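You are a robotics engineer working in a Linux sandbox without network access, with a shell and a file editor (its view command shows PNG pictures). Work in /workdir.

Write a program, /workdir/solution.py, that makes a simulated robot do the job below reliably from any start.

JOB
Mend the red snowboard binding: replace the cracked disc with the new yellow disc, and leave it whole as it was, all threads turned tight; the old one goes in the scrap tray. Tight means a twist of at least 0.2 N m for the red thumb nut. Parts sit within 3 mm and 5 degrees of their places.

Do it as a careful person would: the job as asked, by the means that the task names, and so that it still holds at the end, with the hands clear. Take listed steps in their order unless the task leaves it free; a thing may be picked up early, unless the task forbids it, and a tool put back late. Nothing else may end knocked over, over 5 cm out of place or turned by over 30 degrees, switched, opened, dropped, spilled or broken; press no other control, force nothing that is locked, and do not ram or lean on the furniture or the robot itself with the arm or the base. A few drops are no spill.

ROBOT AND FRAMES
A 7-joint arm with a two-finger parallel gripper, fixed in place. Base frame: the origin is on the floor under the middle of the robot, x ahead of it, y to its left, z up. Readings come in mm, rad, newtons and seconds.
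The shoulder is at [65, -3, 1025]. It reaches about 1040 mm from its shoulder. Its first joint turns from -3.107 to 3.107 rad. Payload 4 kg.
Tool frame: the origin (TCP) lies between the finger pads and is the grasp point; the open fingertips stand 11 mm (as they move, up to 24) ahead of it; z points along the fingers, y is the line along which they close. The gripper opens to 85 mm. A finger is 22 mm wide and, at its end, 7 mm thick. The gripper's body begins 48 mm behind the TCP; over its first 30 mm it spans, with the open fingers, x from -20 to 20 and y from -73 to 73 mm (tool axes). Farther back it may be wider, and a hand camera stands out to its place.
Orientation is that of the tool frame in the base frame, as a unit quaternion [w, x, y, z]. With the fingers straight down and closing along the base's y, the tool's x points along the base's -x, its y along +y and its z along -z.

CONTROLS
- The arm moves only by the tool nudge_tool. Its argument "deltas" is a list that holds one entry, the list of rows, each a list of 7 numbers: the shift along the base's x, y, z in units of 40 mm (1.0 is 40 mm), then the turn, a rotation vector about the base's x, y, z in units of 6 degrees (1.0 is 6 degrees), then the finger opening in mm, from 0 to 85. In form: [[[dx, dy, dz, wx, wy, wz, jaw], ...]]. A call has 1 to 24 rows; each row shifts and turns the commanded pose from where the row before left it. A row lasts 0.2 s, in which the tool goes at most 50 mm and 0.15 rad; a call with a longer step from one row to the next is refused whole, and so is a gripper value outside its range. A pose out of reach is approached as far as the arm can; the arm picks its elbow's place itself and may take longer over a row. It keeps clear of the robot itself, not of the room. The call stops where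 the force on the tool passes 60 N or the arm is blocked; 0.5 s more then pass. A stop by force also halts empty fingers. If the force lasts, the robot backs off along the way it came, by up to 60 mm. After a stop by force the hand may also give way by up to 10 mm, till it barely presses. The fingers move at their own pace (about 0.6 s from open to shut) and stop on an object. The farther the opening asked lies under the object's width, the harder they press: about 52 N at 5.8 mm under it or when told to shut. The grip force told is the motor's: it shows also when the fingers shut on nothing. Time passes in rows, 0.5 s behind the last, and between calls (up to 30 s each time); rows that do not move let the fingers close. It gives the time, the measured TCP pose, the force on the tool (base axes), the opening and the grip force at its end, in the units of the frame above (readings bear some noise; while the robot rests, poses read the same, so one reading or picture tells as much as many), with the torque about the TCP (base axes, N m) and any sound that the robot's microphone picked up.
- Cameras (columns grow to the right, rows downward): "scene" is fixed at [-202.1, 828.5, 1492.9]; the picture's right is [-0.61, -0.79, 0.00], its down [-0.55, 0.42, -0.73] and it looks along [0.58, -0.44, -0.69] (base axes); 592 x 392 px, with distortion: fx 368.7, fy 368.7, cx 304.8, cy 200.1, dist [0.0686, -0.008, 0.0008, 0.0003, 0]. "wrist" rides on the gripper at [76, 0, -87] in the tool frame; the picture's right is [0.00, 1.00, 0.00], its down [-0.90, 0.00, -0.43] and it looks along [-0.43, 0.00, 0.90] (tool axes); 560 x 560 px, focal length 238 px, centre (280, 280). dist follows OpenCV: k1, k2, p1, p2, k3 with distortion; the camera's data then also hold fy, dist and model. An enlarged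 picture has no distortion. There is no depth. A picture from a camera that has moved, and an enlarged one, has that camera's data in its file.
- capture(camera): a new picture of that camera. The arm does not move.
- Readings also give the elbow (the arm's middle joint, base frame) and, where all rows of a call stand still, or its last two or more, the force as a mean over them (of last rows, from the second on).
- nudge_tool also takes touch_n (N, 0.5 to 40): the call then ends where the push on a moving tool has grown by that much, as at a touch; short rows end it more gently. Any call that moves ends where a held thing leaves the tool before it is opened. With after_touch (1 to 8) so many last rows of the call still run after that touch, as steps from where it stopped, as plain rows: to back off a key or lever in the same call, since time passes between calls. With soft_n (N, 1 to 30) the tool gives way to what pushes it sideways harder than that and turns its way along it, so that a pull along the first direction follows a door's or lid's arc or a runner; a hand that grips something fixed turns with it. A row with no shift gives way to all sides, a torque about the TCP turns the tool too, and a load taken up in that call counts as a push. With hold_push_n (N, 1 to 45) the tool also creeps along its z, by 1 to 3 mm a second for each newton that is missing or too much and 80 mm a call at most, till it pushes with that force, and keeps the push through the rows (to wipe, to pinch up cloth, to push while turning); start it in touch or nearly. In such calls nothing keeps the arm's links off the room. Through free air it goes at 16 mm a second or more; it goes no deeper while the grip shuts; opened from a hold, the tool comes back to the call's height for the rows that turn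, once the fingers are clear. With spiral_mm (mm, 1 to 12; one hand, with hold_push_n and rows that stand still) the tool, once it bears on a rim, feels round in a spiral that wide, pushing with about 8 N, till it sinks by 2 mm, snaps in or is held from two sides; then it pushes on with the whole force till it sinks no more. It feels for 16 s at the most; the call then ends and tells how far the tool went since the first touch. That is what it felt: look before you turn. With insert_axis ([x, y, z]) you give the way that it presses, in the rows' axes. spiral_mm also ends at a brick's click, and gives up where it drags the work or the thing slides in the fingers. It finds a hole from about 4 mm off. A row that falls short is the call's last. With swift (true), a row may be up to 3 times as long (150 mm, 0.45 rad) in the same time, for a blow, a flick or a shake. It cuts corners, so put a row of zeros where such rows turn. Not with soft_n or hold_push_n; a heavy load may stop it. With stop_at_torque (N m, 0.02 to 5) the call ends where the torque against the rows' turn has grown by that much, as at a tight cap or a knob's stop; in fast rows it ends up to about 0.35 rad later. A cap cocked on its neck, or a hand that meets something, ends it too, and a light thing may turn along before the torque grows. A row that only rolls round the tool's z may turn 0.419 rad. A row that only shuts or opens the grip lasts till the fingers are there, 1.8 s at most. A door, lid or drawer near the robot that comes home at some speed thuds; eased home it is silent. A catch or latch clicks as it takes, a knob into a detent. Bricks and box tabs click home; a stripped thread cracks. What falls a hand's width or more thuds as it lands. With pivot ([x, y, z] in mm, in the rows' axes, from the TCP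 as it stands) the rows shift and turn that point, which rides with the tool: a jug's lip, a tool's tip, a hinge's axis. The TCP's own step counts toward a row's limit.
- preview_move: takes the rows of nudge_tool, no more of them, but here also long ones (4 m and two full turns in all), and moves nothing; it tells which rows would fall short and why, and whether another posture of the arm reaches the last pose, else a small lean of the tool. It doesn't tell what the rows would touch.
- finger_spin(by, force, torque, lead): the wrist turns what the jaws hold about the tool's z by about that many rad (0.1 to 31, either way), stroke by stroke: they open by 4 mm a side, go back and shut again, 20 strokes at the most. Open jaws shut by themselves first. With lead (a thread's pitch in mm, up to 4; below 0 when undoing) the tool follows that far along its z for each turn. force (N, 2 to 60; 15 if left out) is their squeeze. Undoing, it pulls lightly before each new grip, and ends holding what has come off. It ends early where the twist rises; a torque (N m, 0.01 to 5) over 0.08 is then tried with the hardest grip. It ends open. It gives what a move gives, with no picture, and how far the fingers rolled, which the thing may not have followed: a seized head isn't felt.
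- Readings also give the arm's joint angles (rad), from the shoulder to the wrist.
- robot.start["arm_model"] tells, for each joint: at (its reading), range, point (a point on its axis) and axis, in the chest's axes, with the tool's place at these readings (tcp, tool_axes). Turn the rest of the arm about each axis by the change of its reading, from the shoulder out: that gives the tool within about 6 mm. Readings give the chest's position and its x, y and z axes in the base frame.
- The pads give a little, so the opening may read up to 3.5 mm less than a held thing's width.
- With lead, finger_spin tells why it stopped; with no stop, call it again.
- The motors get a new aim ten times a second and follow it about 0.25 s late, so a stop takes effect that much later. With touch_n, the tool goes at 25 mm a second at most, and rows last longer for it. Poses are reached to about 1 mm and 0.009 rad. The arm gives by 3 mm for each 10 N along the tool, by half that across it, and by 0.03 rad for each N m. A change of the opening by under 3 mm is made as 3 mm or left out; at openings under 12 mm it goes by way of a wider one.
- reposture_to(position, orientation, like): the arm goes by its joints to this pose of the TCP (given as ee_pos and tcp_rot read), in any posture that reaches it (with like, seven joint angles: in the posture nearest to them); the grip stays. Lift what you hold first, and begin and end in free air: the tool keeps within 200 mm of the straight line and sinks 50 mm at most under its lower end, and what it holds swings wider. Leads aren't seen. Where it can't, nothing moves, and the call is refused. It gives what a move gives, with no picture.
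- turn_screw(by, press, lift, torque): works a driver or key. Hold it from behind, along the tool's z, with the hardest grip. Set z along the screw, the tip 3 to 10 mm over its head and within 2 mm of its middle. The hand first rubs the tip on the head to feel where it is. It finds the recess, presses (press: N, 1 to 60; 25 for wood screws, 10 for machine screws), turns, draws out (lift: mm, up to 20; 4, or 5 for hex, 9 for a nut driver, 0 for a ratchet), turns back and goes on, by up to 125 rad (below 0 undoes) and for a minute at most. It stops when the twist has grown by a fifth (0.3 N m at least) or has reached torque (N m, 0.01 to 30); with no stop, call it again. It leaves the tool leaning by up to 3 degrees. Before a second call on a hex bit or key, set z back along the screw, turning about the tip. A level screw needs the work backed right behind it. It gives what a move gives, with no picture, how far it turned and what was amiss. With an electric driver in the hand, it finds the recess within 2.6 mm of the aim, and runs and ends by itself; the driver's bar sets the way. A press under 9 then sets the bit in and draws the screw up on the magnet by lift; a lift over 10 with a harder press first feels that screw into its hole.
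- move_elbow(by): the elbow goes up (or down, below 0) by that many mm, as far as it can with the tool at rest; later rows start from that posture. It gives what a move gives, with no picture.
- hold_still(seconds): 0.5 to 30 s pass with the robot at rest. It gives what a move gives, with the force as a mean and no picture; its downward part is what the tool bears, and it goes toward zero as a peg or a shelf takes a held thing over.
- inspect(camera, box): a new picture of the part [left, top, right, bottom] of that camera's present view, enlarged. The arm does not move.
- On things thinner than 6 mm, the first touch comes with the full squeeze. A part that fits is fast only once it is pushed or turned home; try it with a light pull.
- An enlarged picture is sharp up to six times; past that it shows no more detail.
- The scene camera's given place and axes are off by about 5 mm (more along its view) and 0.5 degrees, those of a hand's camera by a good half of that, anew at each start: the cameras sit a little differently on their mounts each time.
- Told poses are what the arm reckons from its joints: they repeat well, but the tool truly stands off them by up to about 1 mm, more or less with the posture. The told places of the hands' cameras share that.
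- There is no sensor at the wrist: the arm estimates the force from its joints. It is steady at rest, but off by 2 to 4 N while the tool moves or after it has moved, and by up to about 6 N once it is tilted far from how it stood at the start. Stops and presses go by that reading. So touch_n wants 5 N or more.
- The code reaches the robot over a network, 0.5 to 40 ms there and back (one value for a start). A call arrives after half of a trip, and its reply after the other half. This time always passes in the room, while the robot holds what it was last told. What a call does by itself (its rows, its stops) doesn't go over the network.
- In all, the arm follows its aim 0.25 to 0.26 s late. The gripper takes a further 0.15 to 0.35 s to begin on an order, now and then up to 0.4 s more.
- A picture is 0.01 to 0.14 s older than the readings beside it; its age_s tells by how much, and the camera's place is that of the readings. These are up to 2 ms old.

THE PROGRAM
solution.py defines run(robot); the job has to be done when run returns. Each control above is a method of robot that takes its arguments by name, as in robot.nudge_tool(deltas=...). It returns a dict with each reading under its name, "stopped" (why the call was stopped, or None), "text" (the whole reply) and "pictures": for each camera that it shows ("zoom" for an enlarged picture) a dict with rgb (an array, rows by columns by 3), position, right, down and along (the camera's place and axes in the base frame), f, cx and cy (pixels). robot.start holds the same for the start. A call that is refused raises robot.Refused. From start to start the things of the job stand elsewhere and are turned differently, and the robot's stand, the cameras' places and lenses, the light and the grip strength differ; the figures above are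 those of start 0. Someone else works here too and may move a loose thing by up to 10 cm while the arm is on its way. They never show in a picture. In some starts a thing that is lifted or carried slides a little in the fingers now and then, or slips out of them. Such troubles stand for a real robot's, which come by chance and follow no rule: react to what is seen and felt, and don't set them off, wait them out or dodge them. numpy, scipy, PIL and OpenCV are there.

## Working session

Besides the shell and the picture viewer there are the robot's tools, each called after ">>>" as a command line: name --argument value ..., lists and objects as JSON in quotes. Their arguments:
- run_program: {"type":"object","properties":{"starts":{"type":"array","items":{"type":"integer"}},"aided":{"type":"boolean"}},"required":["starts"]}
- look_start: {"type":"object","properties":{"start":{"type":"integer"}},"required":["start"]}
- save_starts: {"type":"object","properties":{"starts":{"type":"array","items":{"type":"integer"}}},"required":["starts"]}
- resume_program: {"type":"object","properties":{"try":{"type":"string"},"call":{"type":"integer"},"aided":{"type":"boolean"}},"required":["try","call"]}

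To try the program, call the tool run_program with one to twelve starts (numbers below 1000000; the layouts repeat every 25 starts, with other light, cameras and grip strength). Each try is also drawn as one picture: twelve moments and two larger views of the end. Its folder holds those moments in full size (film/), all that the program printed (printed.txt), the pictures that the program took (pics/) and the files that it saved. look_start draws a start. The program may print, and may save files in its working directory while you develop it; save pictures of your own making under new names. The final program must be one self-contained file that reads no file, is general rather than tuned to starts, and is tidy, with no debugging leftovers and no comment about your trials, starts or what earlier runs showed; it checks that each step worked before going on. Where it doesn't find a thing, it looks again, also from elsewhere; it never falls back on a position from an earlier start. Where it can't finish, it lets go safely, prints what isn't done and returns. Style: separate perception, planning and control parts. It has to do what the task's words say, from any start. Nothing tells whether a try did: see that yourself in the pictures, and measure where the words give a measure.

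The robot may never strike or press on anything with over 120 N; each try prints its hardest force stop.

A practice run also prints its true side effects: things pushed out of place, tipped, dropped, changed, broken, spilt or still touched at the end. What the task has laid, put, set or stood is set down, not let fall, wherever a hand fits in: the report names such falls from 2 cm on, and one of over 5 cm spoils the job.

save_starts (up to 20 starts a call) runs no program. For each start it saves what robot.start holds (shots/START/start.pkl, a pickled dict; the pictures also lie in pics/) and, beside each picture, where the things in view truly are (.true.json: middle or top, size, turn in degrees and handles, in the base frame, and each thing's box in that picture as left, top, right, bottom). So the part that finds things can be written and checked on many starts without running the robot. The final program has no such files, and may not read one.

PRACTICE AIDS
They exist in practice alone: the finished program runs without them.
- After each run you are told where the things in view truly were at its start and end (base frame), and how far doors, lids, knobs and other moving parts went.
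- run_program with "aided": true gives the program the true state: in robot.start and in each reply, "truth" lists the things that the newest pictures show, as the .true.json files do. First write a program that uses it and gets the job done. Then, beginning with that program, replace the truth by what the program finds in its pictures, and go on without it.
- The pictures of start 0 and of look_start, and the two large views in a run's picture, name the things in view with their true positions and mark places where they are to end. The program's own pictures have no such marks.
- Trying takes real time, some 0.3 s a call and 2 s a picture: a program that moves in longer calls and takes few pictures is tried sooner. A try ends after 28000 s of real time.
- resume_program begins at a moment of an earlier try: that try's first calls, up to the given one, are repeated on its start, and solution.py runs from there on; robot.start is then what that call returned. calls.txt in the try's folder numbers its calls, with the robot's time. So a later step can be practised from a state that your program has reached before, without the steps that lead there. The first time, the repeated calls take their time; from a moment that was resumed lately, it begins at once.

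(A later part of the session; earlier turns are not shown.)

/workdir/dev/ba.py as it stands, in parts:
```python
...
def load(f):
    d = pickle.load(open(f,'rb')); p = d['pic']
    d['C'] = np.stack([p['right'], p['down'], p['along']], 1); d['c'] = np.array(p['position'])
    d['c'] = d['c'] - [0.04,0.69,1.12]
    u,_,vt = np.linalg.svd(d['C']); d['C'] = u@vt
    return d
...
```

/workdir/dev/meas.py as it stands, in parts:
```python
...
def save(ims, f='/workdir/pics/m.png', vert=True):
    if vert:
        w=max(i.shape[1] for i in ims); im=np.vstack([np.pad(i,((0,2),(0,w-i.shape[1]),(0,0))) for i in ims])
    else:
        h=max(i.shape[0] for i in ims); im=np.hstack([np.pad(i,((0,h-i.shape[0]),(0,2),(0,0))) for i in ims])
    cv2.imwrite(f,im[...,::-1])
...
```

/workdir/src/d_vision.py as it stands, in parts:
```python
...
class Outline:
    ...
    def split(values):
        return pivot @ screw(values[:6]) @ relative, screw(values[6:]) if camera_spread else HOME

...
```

View /workdir/runs/042_start246/film.png

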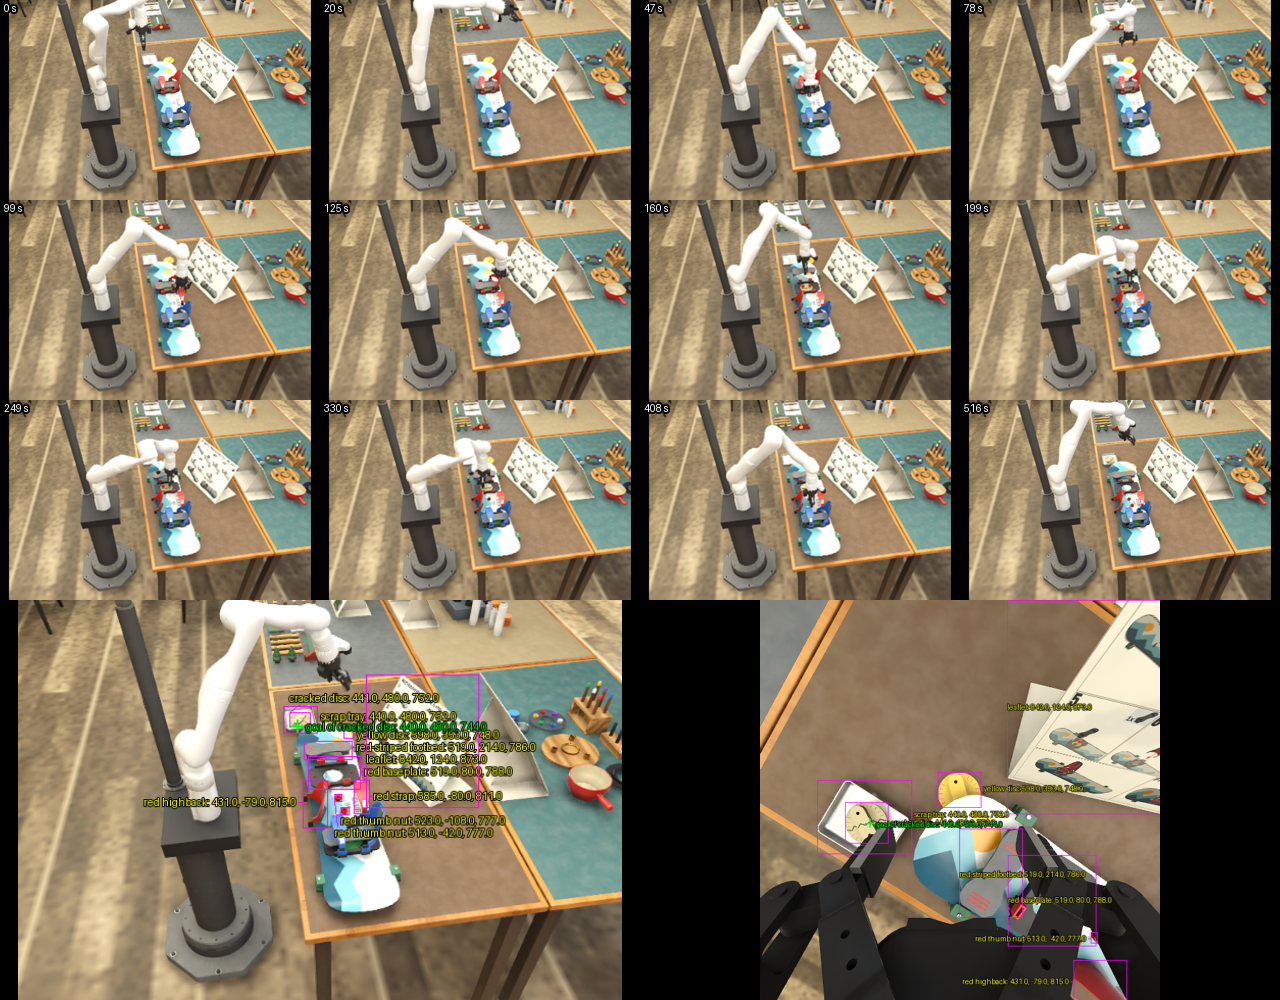

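View /workdir/runs/042_start249/film.png

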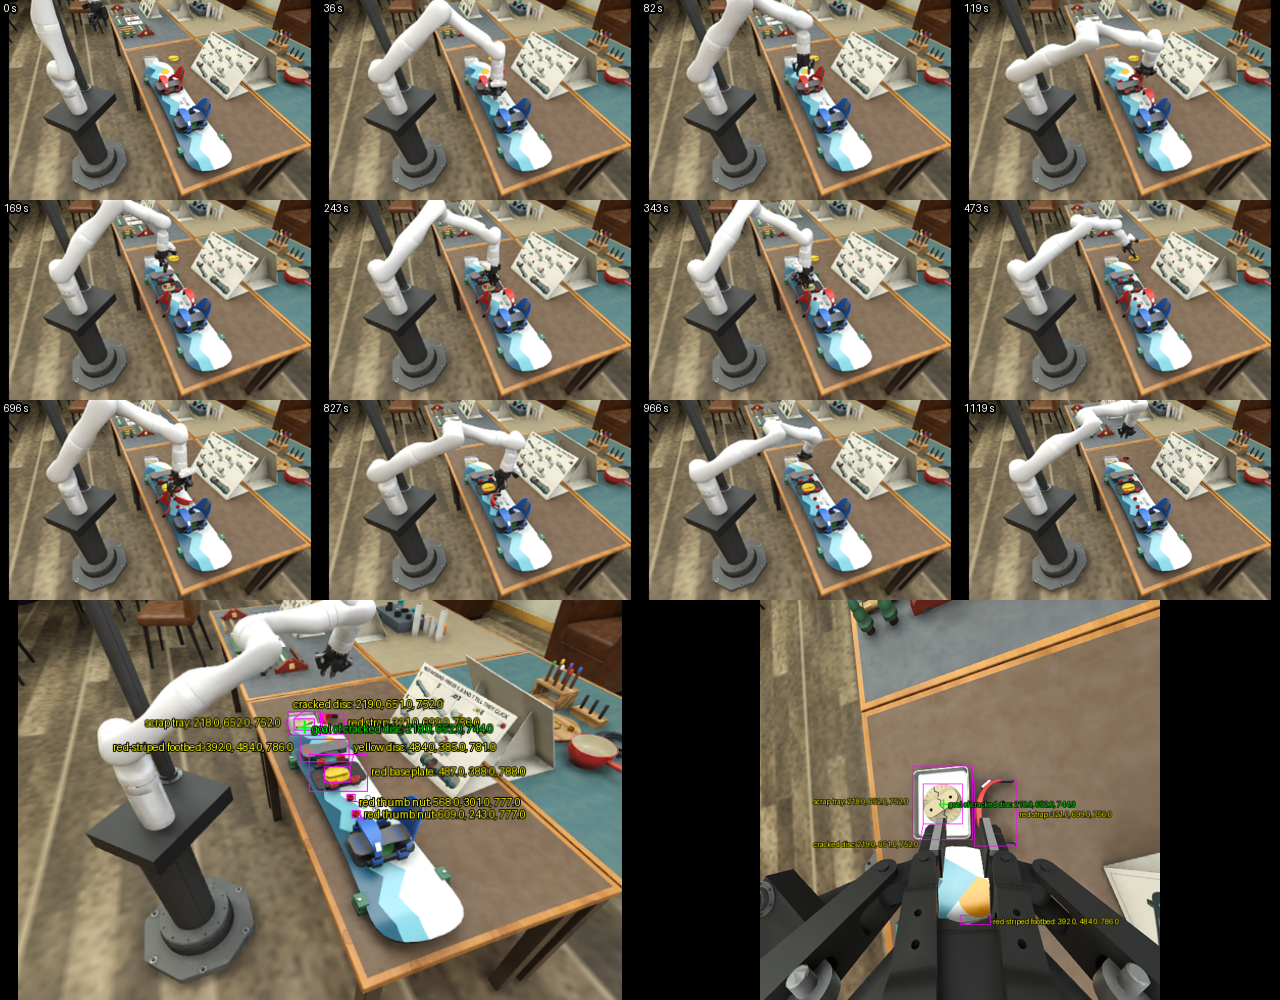

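```bash
cd /workdir && python3 - <<'E'
from PIL import Image, ImageDraw
import glob, json
fs=sorted(glob.glob('runs/042_start249/pics/*.png'))
T=[]
for f in fs:
    try: t=json.load(open(f[:-3]+'json')).get('time_s')
    except Exception: t=None
    T.append(t)
print(len(fs), list(json.load(open(fs[0][:-3]+'json')).keys()))
sel=[f for f in fs if int(f.split('/')[-1][:3])>=345][:70]
im=Image.new('RGB',(200*10,200*7))
for i,f in enumerate(sel):
    a=Image.open(f).convert('RGB').resize((200,200))
    ImageDraw.Draw(a).text((2,2),f.split('/')[-1][:3]+' '+str(T[fs.index(f)]),fill=(0,255,0))
    im.paste(a,((i%10)*200,(i//10)*200))
im.save('/tmp/m249.png')
E
cat src/f_plan.py
```

```text
115 ['position', 'right', 'down', 'along', 'f', 'cx', 'cy', 'fy', 'dist', 'model', 'age_s']
# ================================================================ planning

UPPER_ARM, FOREARM, WRIST_TO_TCP = 420.7, 314.5, 309.5
LONGEST_SPAN, EASY_SPAN, WIDEST_TWIST, STEEPEST_LEAN = 726.0, 705.0, 160.0, 70.0
SAFE_DROOP, MOST_BEND = 18.0, 111.0     # a wrist that is straighter may flip over; it cannot bend any more
STAND_OFF = 45.0
TABLE_SIDE = 160.0      # how far from the middle line things may be set down
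BRINK = -115.0          # what is set down beyond this is near the table's edge
CLEARINGS = ([(x, y, 0) for x, y in ((0, 135), (0, -160), (-15, -120), (-15, -200), (65, -160), (60, 110))]
             + [(x, y, TABLE) for x, y in ((132, 20), (-132, 20), (132, -160), (-80, 345), (20, 360), (110, 335))])
Transfer = namedtuple("Transfer", "grip goal cost")


def lean_and_facing(pose):
    """Splits a tool's orientation into a lean away from straight down and a heading."""
    lean = unit((pose[1, 2], -pose[0, 2], 0)) * tilt_of(pose @ DOWNWARD)
    return lean, heading((spin(-lean) @ pose)[:3, 0])


class Reach:
    """What the arm can do from its post, a point on its first joint's axis level with the shoulder."""

    def __init__(self, post):
        self.post = post

    def outward(self, point):
        return heading(np.subtract(point, self.post))

    def twist(self, tool):
        """How far the camera is turned from pointing away from the robot."""
        return wrap(lean_and_facing(tool)[1] - self.outward(apply(tool, (0, 0, -WRIST_TO_TCP))))

    def wrist_angles(self, tool):
        """How far the wrist is bent with the elbow up: in all, and downward from the forearm."""
        wrist = apply(tool, (0, 0, -WRIST_TO_TCP)) - self.post
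        span = length(wrist)
        corner = np.arccos((span ** 2 + FOREARM ** 2 - UPPER_ARM ** 2) / (2 * span * FOREARM))
        slope = np.arcsin(wrist[2] / span) - corner
        forearm, under = (np.append(unit(wrist[:2]) * np.cos(a), np.sin(a)) for a in (slope, slope - np.pi / 2))
        return np.degrees([np.arccos(forearm @ tool[:3, 2]), np.arcsin(under @ tool[:3, 2])])

    def strain(self, tool, least_droop=-8):
        """0 for an easy pose, more for an awkward one, infinite for one out of reach."""
        wrist = apply(tool, (0, 0, -WRIST_TO_TCP)) - self.post
        if (not 280 < length(wrist) < LONGEST_SPAN or length(wrist[:2]) < 170
                or tilt_of(tool @ DOWNWARD) > STEEPEST_LEAN or abs(self.twist(tool)) > WIDEST_TWIST + 2):
            return np.inf
        bend, droop = self.wrist_angles(tool)
        if bend > MOST_BEND or droop < least_droop:
            return np.inf
        return max(length(wrist) - EASY_SPAN, 1.5 * SAFE_DROOP - droop, 0) / 4 + abs(self.twist(tool)) / 60

    def haven(self, tool):
        """A pose high up, with the wrist nearly straight, at which the arm can change its posture."""
        side = rot_z(self.outward(apply(tool, (0, 0, -WRIST_TO_TCP))))
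        return (shift(*self.post) @ side @ shift(430, 0, 390) @ rot_y(-62)
                @ hand_pose((0, 0, -WRIST_TO_TCP), np.clip(self.twist(tool), -WIDEST_TWIST, WIDEST_TWIST)))

    def route(self, start, goal, step):
        """Poses from start to goal, turning the way round that the last joint allows."""
        (lean, facing), (goal_lean, goal_facing) = lean_and_facing(start), lean_and_facing(goal)
        turn = wrap(goal_facing - facing)
        if abs(turn) > 10:
            turn += 360 * round((self.twist(goal) - self.twist(start) - turn) / 360)
        offset = goal[:3, 3] - start[:3, 3]
        count = int(max(length(offset) / step, (abs(turn) + length(goal_lean - lean)) / 8)) + 1
        return [shift(*start[:3, 3] + t * offset) @ spin(lean + t * (goal_lean - lean))
                @ hand_pose((0, 0, 0), facing + t * turn) for t in np.arange(1, count + 1) / count]

    def elbow_sag(self, tool, elbow):
        """How far the elbow lies under the highest place it could have."""
        axis = unit(apply(tool, (0, 0, -WRIST_TO_TCP)) - self.post)
        spoke = elbow - self.post - axis * (axis @ (elbow - self.post))
        return length(spoke) * length(axis[:2]) - spoke[2]

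    def viewpoints(self, mount, point, distance, angles):
        """Tool poses in reach that look at a point; an angle is the camera's turn off outward and its pitch."""
        for side, pitch in angles:
            tool = hand_pose((0, 0, 0), self.outward(point) + side, pitch + tilt_of(mount))
            tool = shift(*point - apply(tool @ mount, (0, 0, distance))) @ tool
            if self.strain(tool, SAFE_DROOP) < np.inf:
                yield tool


class Room:
    """The space that a set of placed meshes leaves free."""

    CELL, CELLS = 4.0, 500

    def __init__(self, bodies):
        self.points = np.vstack([apply(pose, mesh.cloud) for mesh, pose in bodies])
        self.skyline = lru_cache(self.skyline)

    @cached_property
    def tree(self):
        return cKDTree(self.points)

    @cached_property
    def heights(self):
        heights = np.full((self.CELLS, self.CELLS), TABLE, np.float32)
        np.maximum.at(heights, self.cells(self.points), self.points[:, 2])
        return heights

    def cells(self, points):
        return tuple(np.clip(points[:, :2] / self.CELL + self.CELLS / 2, 0, self.CELLS - 1).astype(int).T)

    def skyline(self, margin):
        """For each cell, the height of the highest thing within the margin."""
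        return cv2.dilate(self.heights, np.ones((2 * int(margin / self.CELL) + 1,) * 2, np.uint8))

    def admits(self, points, gap):
        return points[:, 2].min() > TABLE + gap and self.misses(points, gap)

    def misses(self, points, gap):
        low = points[points[:, 2] < self.skyline(gap + self.CELL)[self.cells(points)] + gap]
        return np.isinf(self.tree.query(low, distance_upper_bound=gap)[0]).all()

    def safe_height(self, poses, points, margin, headroom):
        """How high these poses' origins must lie for points that ride on them to pass over everything."""
        heights = self.skyline(margin)
        needed = [-np.inf]
        for pose in poses:
            placed = apply(pose, points)
            lift = (heights[self.cells(placed)] + headroom - placed[:, 2]).max()
            if lift > 0:
                needed.append(pose[2, 3] + lift)
        return max(needed)


class Planner:
    """Chooses grips and ways."""

    def __init__(self, bench, reach):
        self.bench, self.reach, self.wrist = bench, reach, wrist_mesh().cloud[::6]
        self.last_room = None, None

    def room(self, without):
        """The free space as it is now, but for one part."""
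        bodies = self.bench.bodies(without)
        key = [(id(mesh), pose.tobytes()) for mesh, pose in bodies]
        if key != self.last_room[0]:
            self.last_room = key, Room(bodies)
        return self.last_room[1]

    def hand(self, jaw):
        return np.vstack([hand_mesh(round(jaw)).cloud, self.wrist])

    def way(self, start, goal, jaws, load=None, hold=None):
        """Corners of a way over everything, as low as is safe, while the opening goes from one of `jaws` to the other.

        `load` is a part held with the tool at `hold`.
        """
        room = self.room(load)
        hand = np.vstack([self.hand(jaw)[::5] for jaw in {*jaws, sum(jaws) / 2}])
        riders = [(hand, 9, 9), (apply(inv(hold), load.mesh.cloud), 9, load.slack)] if load else [(hand, 14, 14)]
        across, along, _ = goal[:3, 3] - start[:3, 3]
        bends, ways = [[]], []
        if load and min(abs(across), abs(along)) > 40:
            bends += [[shift(across, 0, 0) @ start], [shift(0, along, 0) @ start]]
        for bend in bends:
            corners = [start, *bend, goal]
            poses = [start] + [pose for leg in zip(corners, corners[1:]) for pose in self.reach.route(*leg, 10)]
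            height = max(room.safe_height(poses, *rider) for rider in riders)
            over = [raised(corner, max(height - corner[2, 3], 0)) for corner in corners]
            ways.append((max(height, 0) + 8 * len(bend), over if height > start[2, 3] else over[1:]))
        corners = min(ways, key=lambda way: way[0])[1]
        return corners + [goal] * bool(corners[-1][2, 3] > goal[2, 3])

    def viewpoints(self, mount, point, distance, angles, load=None):
        """Poses in reach that look at a point and keep clear of things."""
        room, hand = self.room(load), self.hand(85)[::5]
        for farther in (0, 40, 80):
            for tool in self.reach.viewpoints(mount, point, distance + farther, angles):
                if room.safe_height([tool], hand, 20, 20) == -np.inf:
                    yield tool

    def two_viewpoints(self, mount, point, distance, angles, load=None):
        """Poses that look at a point from two sides, if it can be with nothing in front of it."""
        room, tools = self.room(load), list(self.viewpoints(mount, point, distance, angles, load))
        tools = [tool for tool in tools if room.misses(np.linspace(point, (tool @ mount)[:3, 3], 60)[4:], 10)] or tools
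        rays = [(tool @ mount)[:3, 2] for tool in tools]
        return tools[:1] + [tool for _, tool in ranked([max(ray @ rays[0], 0.9) for ray in rays[1:]], tools[1:])[:1]]

    def strain(self, tool, lift):
        strain = self.reach.strain(tool)
        if strain < np.inf:
            strain = max(strain, self.reach.strain(raised(tool, lift)), self.reach.strain(backed(tool, STAND_OFF)))
        return strain

    def has_room(self, room, tool, grip):
        """Whether the open hand can come to this pose and shut there."""
        shut, opened = hand_mesh(round(grip.width)).cloud, self.hand(grip.opening)
        return (room.admits(apply(tool, shut), 1.1) and room.admits(apply(tool, self.wrist), 4)
                and all(room.admits(apply(backed(tool, back), opened), 1.5) for back in (0, 20, STAND_OFF)))

    def would_hook(self, part):
        """Whether a part that is lifted from where it lies would catch a loose one."""
        loose = [(other.mesh, other.pose) for other in self.bench.neighbours(part)]
        swept = np.vstack([apply(raised(part.pose, height), part.mesh.cloud) for height in range(10, 100, 5)])
        return bool(loose) and not Room(loose).misses(swept, 2.5)

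    def suits(self, room, part, pose, grip):
        return self.strain(pose @ grip.pose, part.entry + 10) < np.inf and self.has_room(room, pose @ grip.pose, grip)

    def can_carry(self, room, part, pose, goal, grip):
        """Whether a part held in this grip can be carried from a pose to a goal and let go there."""
        ends = [raised(end @ grip.pose, 12) for end in (pose, goal)]
        return self.has_room(room, goal @ grip.pose, grip) and all(
            self.reach.strain(corner) < np.inf for corner in self.way(*ends, (grip.width,) * 2, part, grip.pose))

    def transfer(self, part, pose, goals, grips, held=False):
        """The easiest of the grips with which a part can be brought from a pose to one of the goals, or None."""
        room, best, lift = self.room(part), Transfer(None, None, np.inf), part.entry + 10
        firsts = [grip.cost + (0 if held else self.strain(pose @ grip.pose, lift)) for grip in grips]
        ways = [length(apply(goal - pose, part.mesh.middle)) / 50 + 15 * (apply(goal, part.mesh.middle)[0] < BRINK)
                for goal in goals]
        for first, grip in ranked(firsts, grips):
            if first + min(ways, default=np.inf) >= best.cost - 1:
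                break
            if held or self.has_room(room, pose @ grip.pose, grip):
                costs = [first + way + self.strain(goal @ grip.pose, lift) for way, goal in zip(ways, goals)]
                for cost, goal in ranked(costs, goals):
                    if cost < best.cost and self.can_carry(room, part, pose, goal, grip):
                        best = Transfer(grip, goal, cost)
        return best if best.grip else None

    def clearings(self, part):
        """Points where things may be set down; for a nut the top of the footbed is the roomiest."""
        footbed = self.bench.footbed
        pedestal = part in self.bench.nuts and tilt_of(footbed.pose) < 4
        return [apply(footbed.pose, (-10, 0, FOOTBED_TOP))] * pedestal + CLEARINGS

    def places(self, part, pose):
        """Free places for a part, with the side down that is down in this pose."""
        room, places = self.room(part), []
        for turn in yaws(360, 30):
            points = apply(turn @ pose, part.mesh.cloud[::3])
            foot = np.append((points.min(0) + points.max(0))[:2] / 2, apply(pose, part.mesh.points)[:, 2].min())
            for clearing in self.clearings(part):
                placed = points + clearing - foot
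                if (np.abs(placed[:, 0]).max() < (BOARD_SIDE if clearing[2] == 0 else TABLE_SIDE)
                        and room.admits(placed + (0, 0, 11), 8)):
                    places.append(shift(*clearing - foot) @ turn @ pose)
        return places

    def stands(self, part):
        """Free places for a part that is upright."""
        if part is self.bench.highback:
            room = self.room(part)
            return [pose for pose in edge_stands() if room.admits(apply(raised(pose, 9), part.mesh.cloud), 3.5)]
        return [part.park] * (part.park is not None) + self.places(part, HOME)

    def refuges(self, part, other):
        """Places away from another part where a part can still be taken when its turn comes."""
        earlier = self.bench.binding[:self.bench.binding.index(part)]
        room = Room(self.bench.bodies(part) + [(fitted.mesh, fitted.home) for fitted in earlier])
        return [pose for pose in self.stands(part) if part.gap(other.middle, pose) > other.mesh.radius + 75
                and any(self.suits(room, part, pose, grip) for grip in part.grips)]

    def fitting(self, part, grips):
        """The grips in which the hand meets the part with nothing but its pads."""
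        itself = Room([(part.mesh, HOME)])
        return [grip for grip in grips if all(
            itself.misses(apply(backed(grip.pose, back), self.hand(jaw)), 1.5)
            for back, jaw in ((0, grip.width + 8), (0, grip.opening), (15, grip.opening), (30, grip.opening)))]

    def toward(self, part, goals, grips):
        """A transfer to one of the goals, or else to a place from which there is one, or None."""
        room = self.room(part)
        useful = [grip for grip in grips if any(self.suits(room, part, goal, grip) for goal in goals)]
        return self.transfer(part, part.pose, goals, useful) or self.transfer(part, part.pose, [
            pose for pose in self.places(part, part.pose) if self.transfer(part, pose, goals, useful)], grips)

    def stopover(self, part, goals):
        """For a part that lies awkwardly: a transfer that stands it up, tips it over or lays it elsewhere."""
        grips = part.grips + self.fitting(part, part.spare_grips)
        stands = [pose for pose in self.stands(part) if self.transfer(part, pose, goals, part.grips)]
        transfers = [self.toward(part, stands, grips)]
        if tilt_of(part.pose) > part.tip[0]:
            righting = unit(np.cross(part.pose[:3, 2], (0, 0, 1))) * (tilt_of(part.pose) - part.tip[1])
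            leans = spin(righting) @ part.pose, rot_y(part.tip[1]), rot_y(-part.tip[1])
            tipped = [raised(pose, 4) for lean in leans for pose in self.places(part, lean)]
            transfers.append(self.toward(part, tipped, grips))
        easiest = min(filter(None, transfers), key=lambda transfer: transfer.cost, default=None)
        elsewhere = [pose for pose in self.places(part, part.pose) if apart(pose, part.pose, part.mesh.middle)[0] > 30]
        return easiest or self.transfer(part, part.pose, elsewhere, grips)

    def slides(self, part):
        """Shifts by which a part can be drawn over what it lies on, the shortest first."""
        room, points = self.room(part), apply(raised(part.pose, 3), part.mesh.cloud)
        level, free = min(points[:, 2].min() - 10, 0), [turn[:3, 0] for turn in yaws(360, 15)]
        widest = max(TABLE_SIDE - part.mesh.radius, abs(part.middle[0]))
        for distance in range(10, 181, 10):
            ends = part.middle + distance * np.reshape(free, (-1, 3))
            free = [way for way, end, floor in zip(free, ends, ground(ends)) if floor >= level and abs(end[0]) < widest
                    and room.misses(points + distance * way, min(distance / 12, 2.5))]
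            if distance < 60 or distance % 30 == 0:
                yield from (shift(*distance * way) for way in free)

    def pull(self, part):
        """For a part that no grip suits: a tool pose that presses on it, and a shift to where one does; or None."""
        room, points = self.room(part), apply(part.pose, part.mesh.cloud)
        crest = min(points[points[:, 2] > points[:, 2].max() - 1], key=lambda point: length((point - part.middle)[:2]))
        tops = [top for top in presses(crest) if self.suits(room, part, HOME, top)]
        tops.sort(key=lambda top: top.cost / 5 + self.strain(top.pose, 20))
        strays = [shift(*9 * turn[:3, 0]) @ part.pose for turn in yaws(360, 90)]
        strays += [about(part.middle, rot_z(yaw)) @ part.pose for yaw in (-6, 6)]
        for grips in (part.grips, self.fitting(part, part.spare_grips[::3])) if tops else ():
            for slide in self.slides(part):
                if any(all(self.suits(room, part, slide @ pose, grip) for pose in strays) for grip in grips):
                    for top in tops:
                        if all(self.suits(room, part, shift(*share * slide[:3, 3]), top) for share in (1, 0.5)):
                            return top.pose, slide
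        return None

    def rolling_place(self, nut):
        """Where the hand can swing over a nut most easily, if it can be on top of the footbed; or None."""
        room, grips = self.room(nut), rolling_grips(NUT_HEIGHT / 2)[:1] + rolling_grips(NUT_HEIGHT / 2, 9)[5::5]
        for site in self.clearings(nut):
            places = [shift(*site) @ turn for turn in yaws(360, 10)]
            strains = [max(self.reach.strain(place @ grip.pose, SAFE_DROOP) for grip in grips) for place in places]
            for strain, place in ranked(strains, places):
                if strain < np.inf and all(self.suits(room, nut, place, grip) for grip in grips):
                    return place
        return None
```

```bash
cd /workdir && sed -n 1528,1925p solution.py; sed -n 395,475p solution.py
```

```text
# ================================================================ control: looking, holding and carrying

BENCH_LEVEL = 770.0     # a first guess; the pictures and a touch tell the true height
LOOKOUTS = [(60, 380), (130, 170), (0, 0), (130, -180), (-110, -180), (-110, 170), (100, 560), (0, -400)]
STRAIGHT_ON = [(0, -5), (0, -20), (0, 10), (40, 25), (-40, 25)]
FROM_ASIDE = np.array([(sign * side, pitch) for side, pitch in (
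    (55, -20), (55, 15), (100, -20), (40, 25), (10, -30), (100, 20), (55, -38), (55, 38), (10, 10)
) for sign in (1, -1)])


def on_table(points):
    return (points[..., 0] > -200) & (points[..., 0] < 340) & (points[..., 1] > -500) & (points[..., 1] < 650)


class Worker:
    """Finds parts, takes them, carries them and sets them down, and deals with what goes wrong in that."""

    def __init__(self, robot):
        self.arm, self.bench = Arm(robot), Bench()
        self.reach, self.eyes = self.arm.reach, Eyes(self.arm)
        self.planner = Planner(self.bench, self.reach)
        self.load = self.grip = self.hold = self.source = None

    # ---------------------------------------------------------------- moving

    def go(self, goal, jaw=None):
        """Take the tool to a pose, over whatever lies between; an empty hand opens to `jaw` on the way."""
        if jaw is not None and not self.load:
            self.arm.jaw = jaw
        if self.arm.is_tangled or not self.arm.can_travel(self.way_to(goal)):
            self.arm.travel(self.way_to(self.reach.haven(self.arm.aim)), 25)
            self.arm.untangle()
        self.arm.travel(self.way_to(goal), 25 if self.load else 36)
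        self.follow()
        if not within(self.arm.tool, goal, 10, 6):
            self.arm.aim = self.arm.tool
            raise OutOfReach("the arm does not get where it has to go")

    def way_to(self, goal):
        jaws = self.arm.width, self.arm.width if self.load else self.arm.jaw
        return self.planner.way(self.arm.aim, goal, jaws, self.load, self.hold)

    def follow(self):
        """Check that the load is still in the fingers, and note where that puts it."""
        if self.load:
            self.load.pose = self.arm.tool @ inv(self.hold)
            if self.arm.width < max(self.grip.width - 12, 2.5):
                raise Slipped

    def face(self, point, distance, angles=STRAIGHT_ON):
        """Aim the hand camera at a point, if the arm can."""
        for tool in self.planner.viewpoints(self.eyes.mount, np.array(point, float), distance, angles, self.load):
            with suppress(OutOfReach):
                self.go(tool, 85)
                return True
        return False

    def touch(self, point, doubt):
        """How far over a point the surface lies, felt with the shut fingers from `doubt` above."""
        tool = raised(hand_pose(point, lean_and_facing(self.arm.aim)[1]), tip_reach(0))
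        self.go(raised(tool, doubt), 0)
        for _ in range(3):
            self.arm.feel(raised(tool, -0.55 * doubt))
            height = self.arm.tool[2, 3] - tool[2, 3]
            if height < doubt / 2:
                break
        self.arm.move(raised(self.arm.tool, 30))
        return height

    # ---------------------------------------------------------------- the first look

    def survey(self):
        """Find the binding, make it the frame of all that follows, and calibrate the hand camera on it."""
        whole = joined([(part.mesh, part.pose) for part in self.bench.binding])
        self.arm.reframe(self.spot_binding(whole))
        self.spot_card()
        self.arm.travel([raised(self.arm.aim, max(260 - self.arm.aim[2, 3], 0))], 36)
        side, views = np.sign(self.reach.twist(self.arm.aim)) or 1, []
        for turn, distance, pitch in ((100 * side, 280, -5), (0, 240, -20), (-100 * side, 260, -5)):
            if not self.face((0, 0, 40), distance, [(turn, pitch), (turn, -5), (0.7 * turn, 5)]):
                raise Trouble("the binding is out of reach")
            self.spot_card()
            views.append(self.eyes.wrist(whole.points, 12 if views else 50))
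            if len(views) == 1:
                self.reframe(recognise(views, whole, RED, [], whole.middle, [rot_z(yaw) for yaw in (-8, 0, 8)],
                                       [30, 30, 30, 0.05, 0.05, 9])[0], views)
        self.calibrate(whole, views, 0, 20)
        self.calibrate(whole, views, self.touch((0, -120, 0), 40), 0.01)
        self.eyes.balance = grey_balance(views, [(whole, HOME)])

    def spot_binding(self, whole):
        """The binding's rough pose, from the scene camera or else from a sweep of the hand camera."""
        def in_reach(points):
            return np.linalg.norm(points[..., :2] - self.reach.post[:2], axis=-1) < 900

        pose = find_binding(self.eyes.scene(), whole, BENCH_LEVEL, in_reach)
        first = self.reach.outward(self.arm.tool[:3, 3])
        for swing in (0, 25, 50, 25, 0, -25, -50):
            if pose is not None:
                return pose
            point = apply(shift(*self.reach.post[:2]) @ rot_z(first + swing), (560, 0, BENCH_LEVEL))
            self.arm.travel(list(self.reach.viewpoints(self.eyes.mount, point, 450, [(0, 10), (0, -5)]))[:1], 36)
            pose = find_binding(self.eyes.wrist(), whole, BENCH_LEVEL, in_reach)
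        raise Trouble("the red binding is nowhere to be seen")

    def spot_card(self):
        """Look for the instruction card, of which the hand has to keep clear, unless it has been seen."""
        if self.bench.card.pose is None:
            self.bench.card.pose = find_card(self.eyes.scene())

    def reframe(self, frame, views):
        self.arm.reframe(frame)
        for view in views:
            view.pose, view.tool = inv(frame) @ view.pose, inv(frame) @ view.tool

    def calibrate(self, whole, views, level, doubt):
        pose, agreement, correction = fit(views, whole, shift(0, 0, level), [], [20, 20, doubt, 0.05, 0.05, 5], 10,
                                          pivot=shift(0, 0, level), camera_spread=MOUNT_ERROR)
        if agreement < SURE:
            raise Trouble("the red binding does not look as it should")
        self.eyes.mount = self.eyes.mount @ correction
        self.reframe(shift(*pose[:3, 3]) @ rot_z(heading(pose[:3, 0])), views)

    # ---------------------------------------------------------------- finding parts

    def confirm(self, part):
        """Look from here whether a part lies about where it was; if so, note its exact pose."""
        view, others = self.eyes.wrist(apply(part.pose, part.mesh.points), 20), self.bench.bodies(part)
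        pose, agreement, _ = fit([view], part.mesh, part.pose, others, ON_LEVEL, min(part.mesh.radius / 3, 9))
        if agreement > SURE:
            part.note(pose, part.pose)
        return agreement > SURE

    def look_at(self, part):
        return self.face(part.middle, 170 + part.mesh.radius) and self.confirm(part)

    def locate(self, part):
        """Look at a part where it should be, and search for it if it is not there."""
        if not self.look_at(part):
            self.search(part)

    def sweep(self, part):
        """Look over the table, first where a part was last; yields the spots that have its colour."""
        last, tried = np.array(LOOKOUTS[0]) if part.pose is None else part.middle[:2], []
        part.pose, part.fast = None, False
        for place in [None] * bool(self.load) + [last] + sorted(LOOKOUTS, key=lambda place: length(last - place)):
            if place is None or self.face((*place, 0), 360):
                view, others = self.eyes.wrist(), self.bench.bodies()
                points = [first_met(view, others, point)
                          for point in spots(view, part.mesh, part.material, others, -10, on_table)]
                for point in sorted(points, key=lambda point: length(point[:2] - last) // 220):
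                    if all(length(point - other) > 15 for other in tried):
                        tried.append(point)
                        yield point

    def find_tray(self):
        tray = self.bench.tray
        for point in self.sweep(tray):
            view = self.eyes.wrist([point], 1.5 * tray.mesh.radius)
            pose, agreement = recognise([view], tray.mesh, PALE, self.bench.bodies(), point, yaws(180),
                                        ON_LEVEL, TABLE + tray.mesh.middle[2])
            if agreement > SURE and on_table(pose[:3, 3]):
                tray.pose = pose
                return
        raise Trouble("the scrap tray is nowhere to be found")

    def search(self, part):
        """Find a part anew; if it is not to be seen, take away what may hide it."""
        last = HOME if part.pose is None else part.pose
        while not any(self.examine(part, point) for point in self.sweep(part)):
            part.pose = last
            if self.load or not self.make_room(part):
                raise Trouble(f"the {part.name} is nowhere to be found")
        part.note(part.pose, last)

    def examine(self, part, point):
        """Look at a spot from two sides and see whether the part lies there."""
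        views, angles = [], FROM_ASIDE * (-1 if self.reach.twist(self.arm.aim) < 0 else 1, 1)
        for tool in self.planner.two_viewpoints(self.eyes.mount, point, 190 + part.mesh.radius, angles, self.load):
            with suppress(OutOfReach):
                self.go(tool, 85)
                views.append(self.eyes.wrist([point], 1.3 * part.mesh.radius + 20))
        if not views:
            return False
        pose, agreement = identify(views, part.mesh, part.material, self.bench.bodies(), point)
        part.pose = pose if agreement > SURE else None
        return agreement > SURE

    def sight_load(self):
        """See how the load sits in the fingers now; returns whether it was seen there."""
        part, error = self.load, HOME
        if part.sighting and within(part.sighting[0], self.hold, 15, 12):
            error = part.sighting[1]
        view = self.eyes.wrist(apply(part.pose, part.mesh.points))
        self.follow()
        pose, agreement = find_in_hand(view, part.mesh, part.pose @ error, self.bench.bodies(part))
        if agreement > SURE_IN_HAND:
            self.hold = error @ inv(pose) @ view.tool
            self.follow()
        return agreement > SURE_IN_HAND

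    def learn_sighting(self):
        """While the load still sits in its place, see how far a fit from this side is off."""
        part = self.load
        view = self.eyes.wrist(apply(part.pose, part.mesh.points))
        pose, agreement = find_in_hand(view, part.mesh, part.pose, self.bench.bodies(part))
        if agreement > SURE_IN_HAND:
            part.sighting = self.hold, inv(part.pose) @ pose

    # ---------------------------------------------------------------- taking and setting down

    def take(self, part, transfer):
        """Shut the fingers on a part; False if it is not where the transfer was planned for."""
        grip, planned = transfer.grip, part.pose
        self.go(backed(part.pose @ grip.pose, STAND_OFF), grip.opening)
        if not part.fast:
            if not self.confirm(part):
                self.search(part)
            if not within(part.pose, planned, 8, 8, grip.pose[:3, 3]):
                return False
            self.go(backed(part.pose @ grip.pose, STAND_OFF), grip.opening)
        tool = part.pose @ grip.pose
        self.arm.settle(backed(tool, 35))
        if self.arm.feel(tool, 9) < 3 or self.arm.feel(tool, 12) < 3:
            self.arm.set_jaw(0)
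            self.arm.rest()
            if abs(self.arm.width - grip.width) < 4 and self.arm.width > 2.5:
                self.load, self.grip, self.hold, self.source = part, grip, inv(part.pose) @ self.arm.tool, part.pose
                return True
        self.let_go(grip.opening)
        part.mistrust(grip)
        self.search(part)
        return False

    def let_go(self, opening):
        self.load = None
        self.arm.ease()
        self.arm.set_jaw(opening)
        self.arm.move(backed(self.arm.aim, STAND_OFF), 15)

    def hover(self, goal, height):
        """Hold the load exactly over a goal, however it may have slid on the way."""
        self.go(raised(goal, height + self.load.slack - 3) @ self.hold)
        for _ in range(4):
            self.sight_load()
            if within(self.load.pose, raised(goal, height), 0.6, 0.5, self.load.mesh.middle):
                break
            if self.arm.feel(raised(goal, height) @ self.hold, 10) < 3:
                self.arm.settle(raised(goal, height) @ self.hold)
            self.follow()

    def set_down(self, goal):
        """Lower the load till it stands and let go; returns whether it stays so."""
        part = self.load
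        self.go(raised(goal, part.slack + 3) @ self.hold)
        self.sight_load()
        for _ in range(3):
            self.arm.feel(raised(goal, 8) @ self.hold, 10)
            for _ in range(2):
                if self.arm.feel(raised(goal, -6) @ self.hold, 6) < 9:
                    break
            self.follow()
            self.sight_load()
            if part.is_at(raised(goal, min(part.height_over(goal), 0)), 3.5):
                part.pose = goal
                break
        self.let_go(self.grip.opening)
        if not self.confirm(part):
            self.locate(part)
        return within(part.pose, goal, 12, 12, part.mesh.middle)

    def lower_into(self, goal):
        """Feel the load into what takes it; returns whether it went in."""
        for _ in range(2):
            gap = self.arm.feel(raised(goal, -5) @ self.hold) - 5
            if gap < 3.5:
                break
        if gap > 3.5:
            self.arm.rest(5, hold_push_n=10, spiral_mm=3.5, insert_axis=[0, 0, -1])
            self.arm.ease()
        self.follow()
        return self.load.height_over(goal) < 3.5

    def click_home(self, goal):
        """Press the load into its place; returns whether it clicked."""
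        part = self.load
        for yaw in (0, 0, 1.5, -1.5, 0):
            self.hover(about(apply(goal, part.mesh.middle), rot_z(yaw)) @ goal, part.entry + 4)
            self.arm.sounds.clear()
            if self.lower_into(goal) and self.arm.press():
                part.pose, part.fast = goal, True
                self.let_go(self.grip.opening)
                return True
            self.arm.move(raised(self.arm.tool, part.entry + 6), 5)
        return self.put_aside()

    def carry_on(self, goals):
        """The goal to which the load can be brought most easily as it is held now, or None."""
        grip = self.grip._replace(pose=self.hold)
        transfer = self.planner.transfer(self.load, self.load.pose, goals, [grip], held=True)
        return transfer and transfer.goal

    def put_aside(self):
        """Set the load down in a free place, or else where it was taken from."""
        goal = self.carry_on(self.planner.stands(self.load))
        self.set_down(self.source if goal is None else goal)
        return False

    def stop_over(self, goal):
        """Set the load down at a goal, or at a like place if it is held so that the hand has no room there."""
        if self.carry_on([goal]) is None:
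            alike = self.planner.stands(self.load) if tilt_of(goal) < 1 else self.planner.places(self.load, goal)
            other = self.carry_on(alike)
            goal = goal if other is None else other
        return self.set_down(goal)

    def bring(self, part, goals, finish, free=None):
        """Take a part, `free` it and do `finish` with it at one of the goals; begin anew as often as that fails."""
        for _ in range(10):
            direct = self.planner.transfer(part, part.pose, goals, part.grips)
            transfer = direct or self.planner.stopover(part, goals)
            if (transfer is None or self.planner.would_hook(part)) and self.make_room(part):
                continue
            if transfer is None:
                self.drag(part)
                continue
            try:
                if self.take(part, transfer) and (free or self.lift)(part):
                    if (finish if direct else self.stop_over)(transfer.goal) and direct:
                        return
            except Slipped:
                part.pose = self.arm.tool @ inv(self.hold)
                self.let_go(self.grip.opening)
                self.search(part)
            except OutOfReach:
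                part.mistrust(transfer.grip)
                if self.load:
                    self.put_aside()
        raise Trouble(f"the {part.name} could not be brought to its place")

    def make_room(self, part):
        """Move away the nearest loose part that may be in the way; returns whether there was one."""
        for other in self.bench.neighbours(part):
            away = self.planner.refuges(other, part)
            if self.planner.transfer(other, other.pose, away, other.grips):
                self.bring(other, away, self.set_down)
                return True
        return False

    def drag(self, part):
        """Press the shut fingers on a part that the hand cannot take, and draw it to where it can."""
        self.locate(part)
        pull = None if part.fast else self.planner.pull(part)
        if pull is None:
            raise Trouble(f"the {part.name} lies where the hand cannot take it")
        tool, slide = pull
        self.go(backed(tool, STAND_OFF), 0)
        self.arm.settle(raised(tool, 6))
        if self.arm.feel(raised(tool, -5), 5) > 2:
            self.arm.move(raised(self.arm.tool, -2.3))
            self.arm.move(slide @ self.arm.aim, 5, touch_n=20)
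            part.pose = slide @ part.pose
        self.arm.move(raised(self.arm.aim, 10))
        self.locate(part)

    def lift(self, part):
        """Draw the load straight up out of whatever holds it; returns whether it came."""
        if part.fast:
            self.learn_sighting()
        start, rise, pace = self.arm.aim, 12, 6
        if part.is_over_home():
            rise, pace = max(max(part.entry + 4, 19) - part.height_over(part.home), rise), 3
        self.arm.sounds.clear()
        self.arm.move(raised(start, rise), pace)
        self.follow()
        risen = self.arm.tool[2, 3] > start[2, 3] + rise - 5
        if risen and (self.sight_load() or self.arm.heard("pop") or not part.fast):
            part.fast = False
            return True
        self.arm.ease()
        self.arm.feel(start)
        part.pose = start @ inv(self.hold)
        self.let_go(self.grip.opening)
        self.locate(part)
        return False

    def give_up(self):
        """Set down what is in the fingers and take the hand away."""
        try:
            if self.load:
                self.put_aside()
        except (Trouble, Slipped):
            if self.load:
                self.let_go(self.grip.opening)
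        self.arm.move(raised(self.arm.tool, max(220 - self.arm.tool[2, 3], 0)), touch_n=15)


                  for swing in range(0, 360, 8) for flip in (0, 180)]
    return grips


def strap_grips():
    return swung(hand_pose((STRAP_X, 0, 90), 90), 43.5, 62, (0, -15, 15, -30, 30, -45, 45))


def strap_wall_grips():
    def legs(x, y, z, up, width):
        return [((STRAP_X + edge * x, side * y, z), (0, side, up), width) for side in (1, -1) for edge in (1, -1)]

    crown = [((STRAP_X + x, 0, 89.3), (0, 0, 1), 10.5) for x in (-15, 15)]
    return (wall_grips(legs(5, 61.2, 50, 0.16, 5.5) + legs(5, SOCKET_Y, 33, 0, 3.6) + crown)
            + wall_grips(legs(10, SOCKET_Y, 26, 0, 3.6), cost=12))


def highback_grips():
    grips = []
    for side in (1, -1):
        wing = shift(89.3, -36.7 * side, 112.6) @ spin((23.4 * side, -4.7, 0)) @ hand_pose((0, 0, 0), 62 * side)
        grips += swung(wing, 6, 30, (0, -8, 8, -16, 16, -30, 30, -45, 45), cost=1 - side)
    return grips


def highback_wall_grips():
    wings = [((x, side * y, z), (out, side, down), 5) for side in (1, -1)
             for x, y, z, out, down in ((52, 61.3, 50, 0.22, 0), (60.4, 59.2, 50, 0.4, 0), (66, 55.2, 58, 0.8, -0.06),
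                                        (81, 46, 92, 1.45, -0.2))]
    tabs = [((HIGHBACK_X, side * SOCKET_Y, 33), (0, 1, 0), 3.6) for side in (1, -1)]
    return wall_grips(wings + tabs + [((102, 0, 125), (1, 0, -0.16), 5), ((90, 0, 45), (1, 0, -0.16), 5)])


def footbed_grips(places):
    return [grip for x, width, opening in places
            for grip in swung(hand_pose((x, 0, 34), 0), width, opening, (0, -15, 15, -30, 30, -45, 45))]


def baseplate_grips():
    return [grip for x in (STRAP_X, HIGHBACK_X) for side in (1, -1)
            for grip in swung(hand_pose((x, side * SOCKET_Y, 45), 0), 12.6, 26, (0, -15, 15))]


def disc_grips(tilts=(0, 10, 20, 25, 30, 35, 40, 45, 50, -15, -30)):
    return ([low_grip(FLANGE_TOP + 0.6, facing, tilt, 30, 43) for facing in (0, 180) for tilt in tilts]
            + [low_grip(FLANGE_TOP - 0.9, facing, tilt, 80, 85, 20) for facing in (90, 270) for tilt in tilts])


def spare_disc_grips():
    spigot = [low_grip(0.6 - FLANGE_BOTTOM, facing, tilt, 76, 85)
              for facing in range(0, 360, 20) for tilt in (0, 25, 45, 55)]
    return disc_grips((56, 62, 68)) + carried_over(spigot, DOWNWARD)


def nut_grips(leans):
    return [low_grip(1.8, facing, tilt, 24, 34, back=back) for facing in range(0, 360, 10) for tilt, back in leans]


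def spare_nut_grips():
    leaning = nut_grips([(12, 10), (-12, -10), (24, 9), (-24, -9), (36, 5), (-36, -5), (50, 2)])
    on_edge = [low_grip(-6, facing, tilt, 24, 34) for facing in (0, 180) for tilt in (0, 20, -20)]
    radial = [grip for turn in yaws(360, 10)
              for grip in carried_over(on_edge, raised(turn @ rot_y(90), NUT_HEIGHT / 2))]
    return leaning + radial + wall_grips([((0, 0, NUT_HEIGHT / 2), (0, 0, 1), NUT_HEIGHT)])


def rolling_grips(height, lift=0):
    """A grip on a nut with its middle at this height, swung step by step till the nut would drop on its next side."""
    first = low_grip(1.8, 0, 55, 24, 34)
    return [first._replace(pose=raised(about((0, 0, height), rot_y(angle)) @ first.pose, lift))
            for angle in range(0, 81, 4)]


def presses(point):
    """Ways to set the shut fingers on a point."""
    return carried_over([low_grip(0, facing, tilt, 0, 0) for facing in range(0, 360, 15)
                         for tilt in (0, 10, 20, 30, 40, 50, 60, -15, -30)], shift(*point))


class Part:
    """A thing of the job, where it belongs, and what is known of it now."""
```

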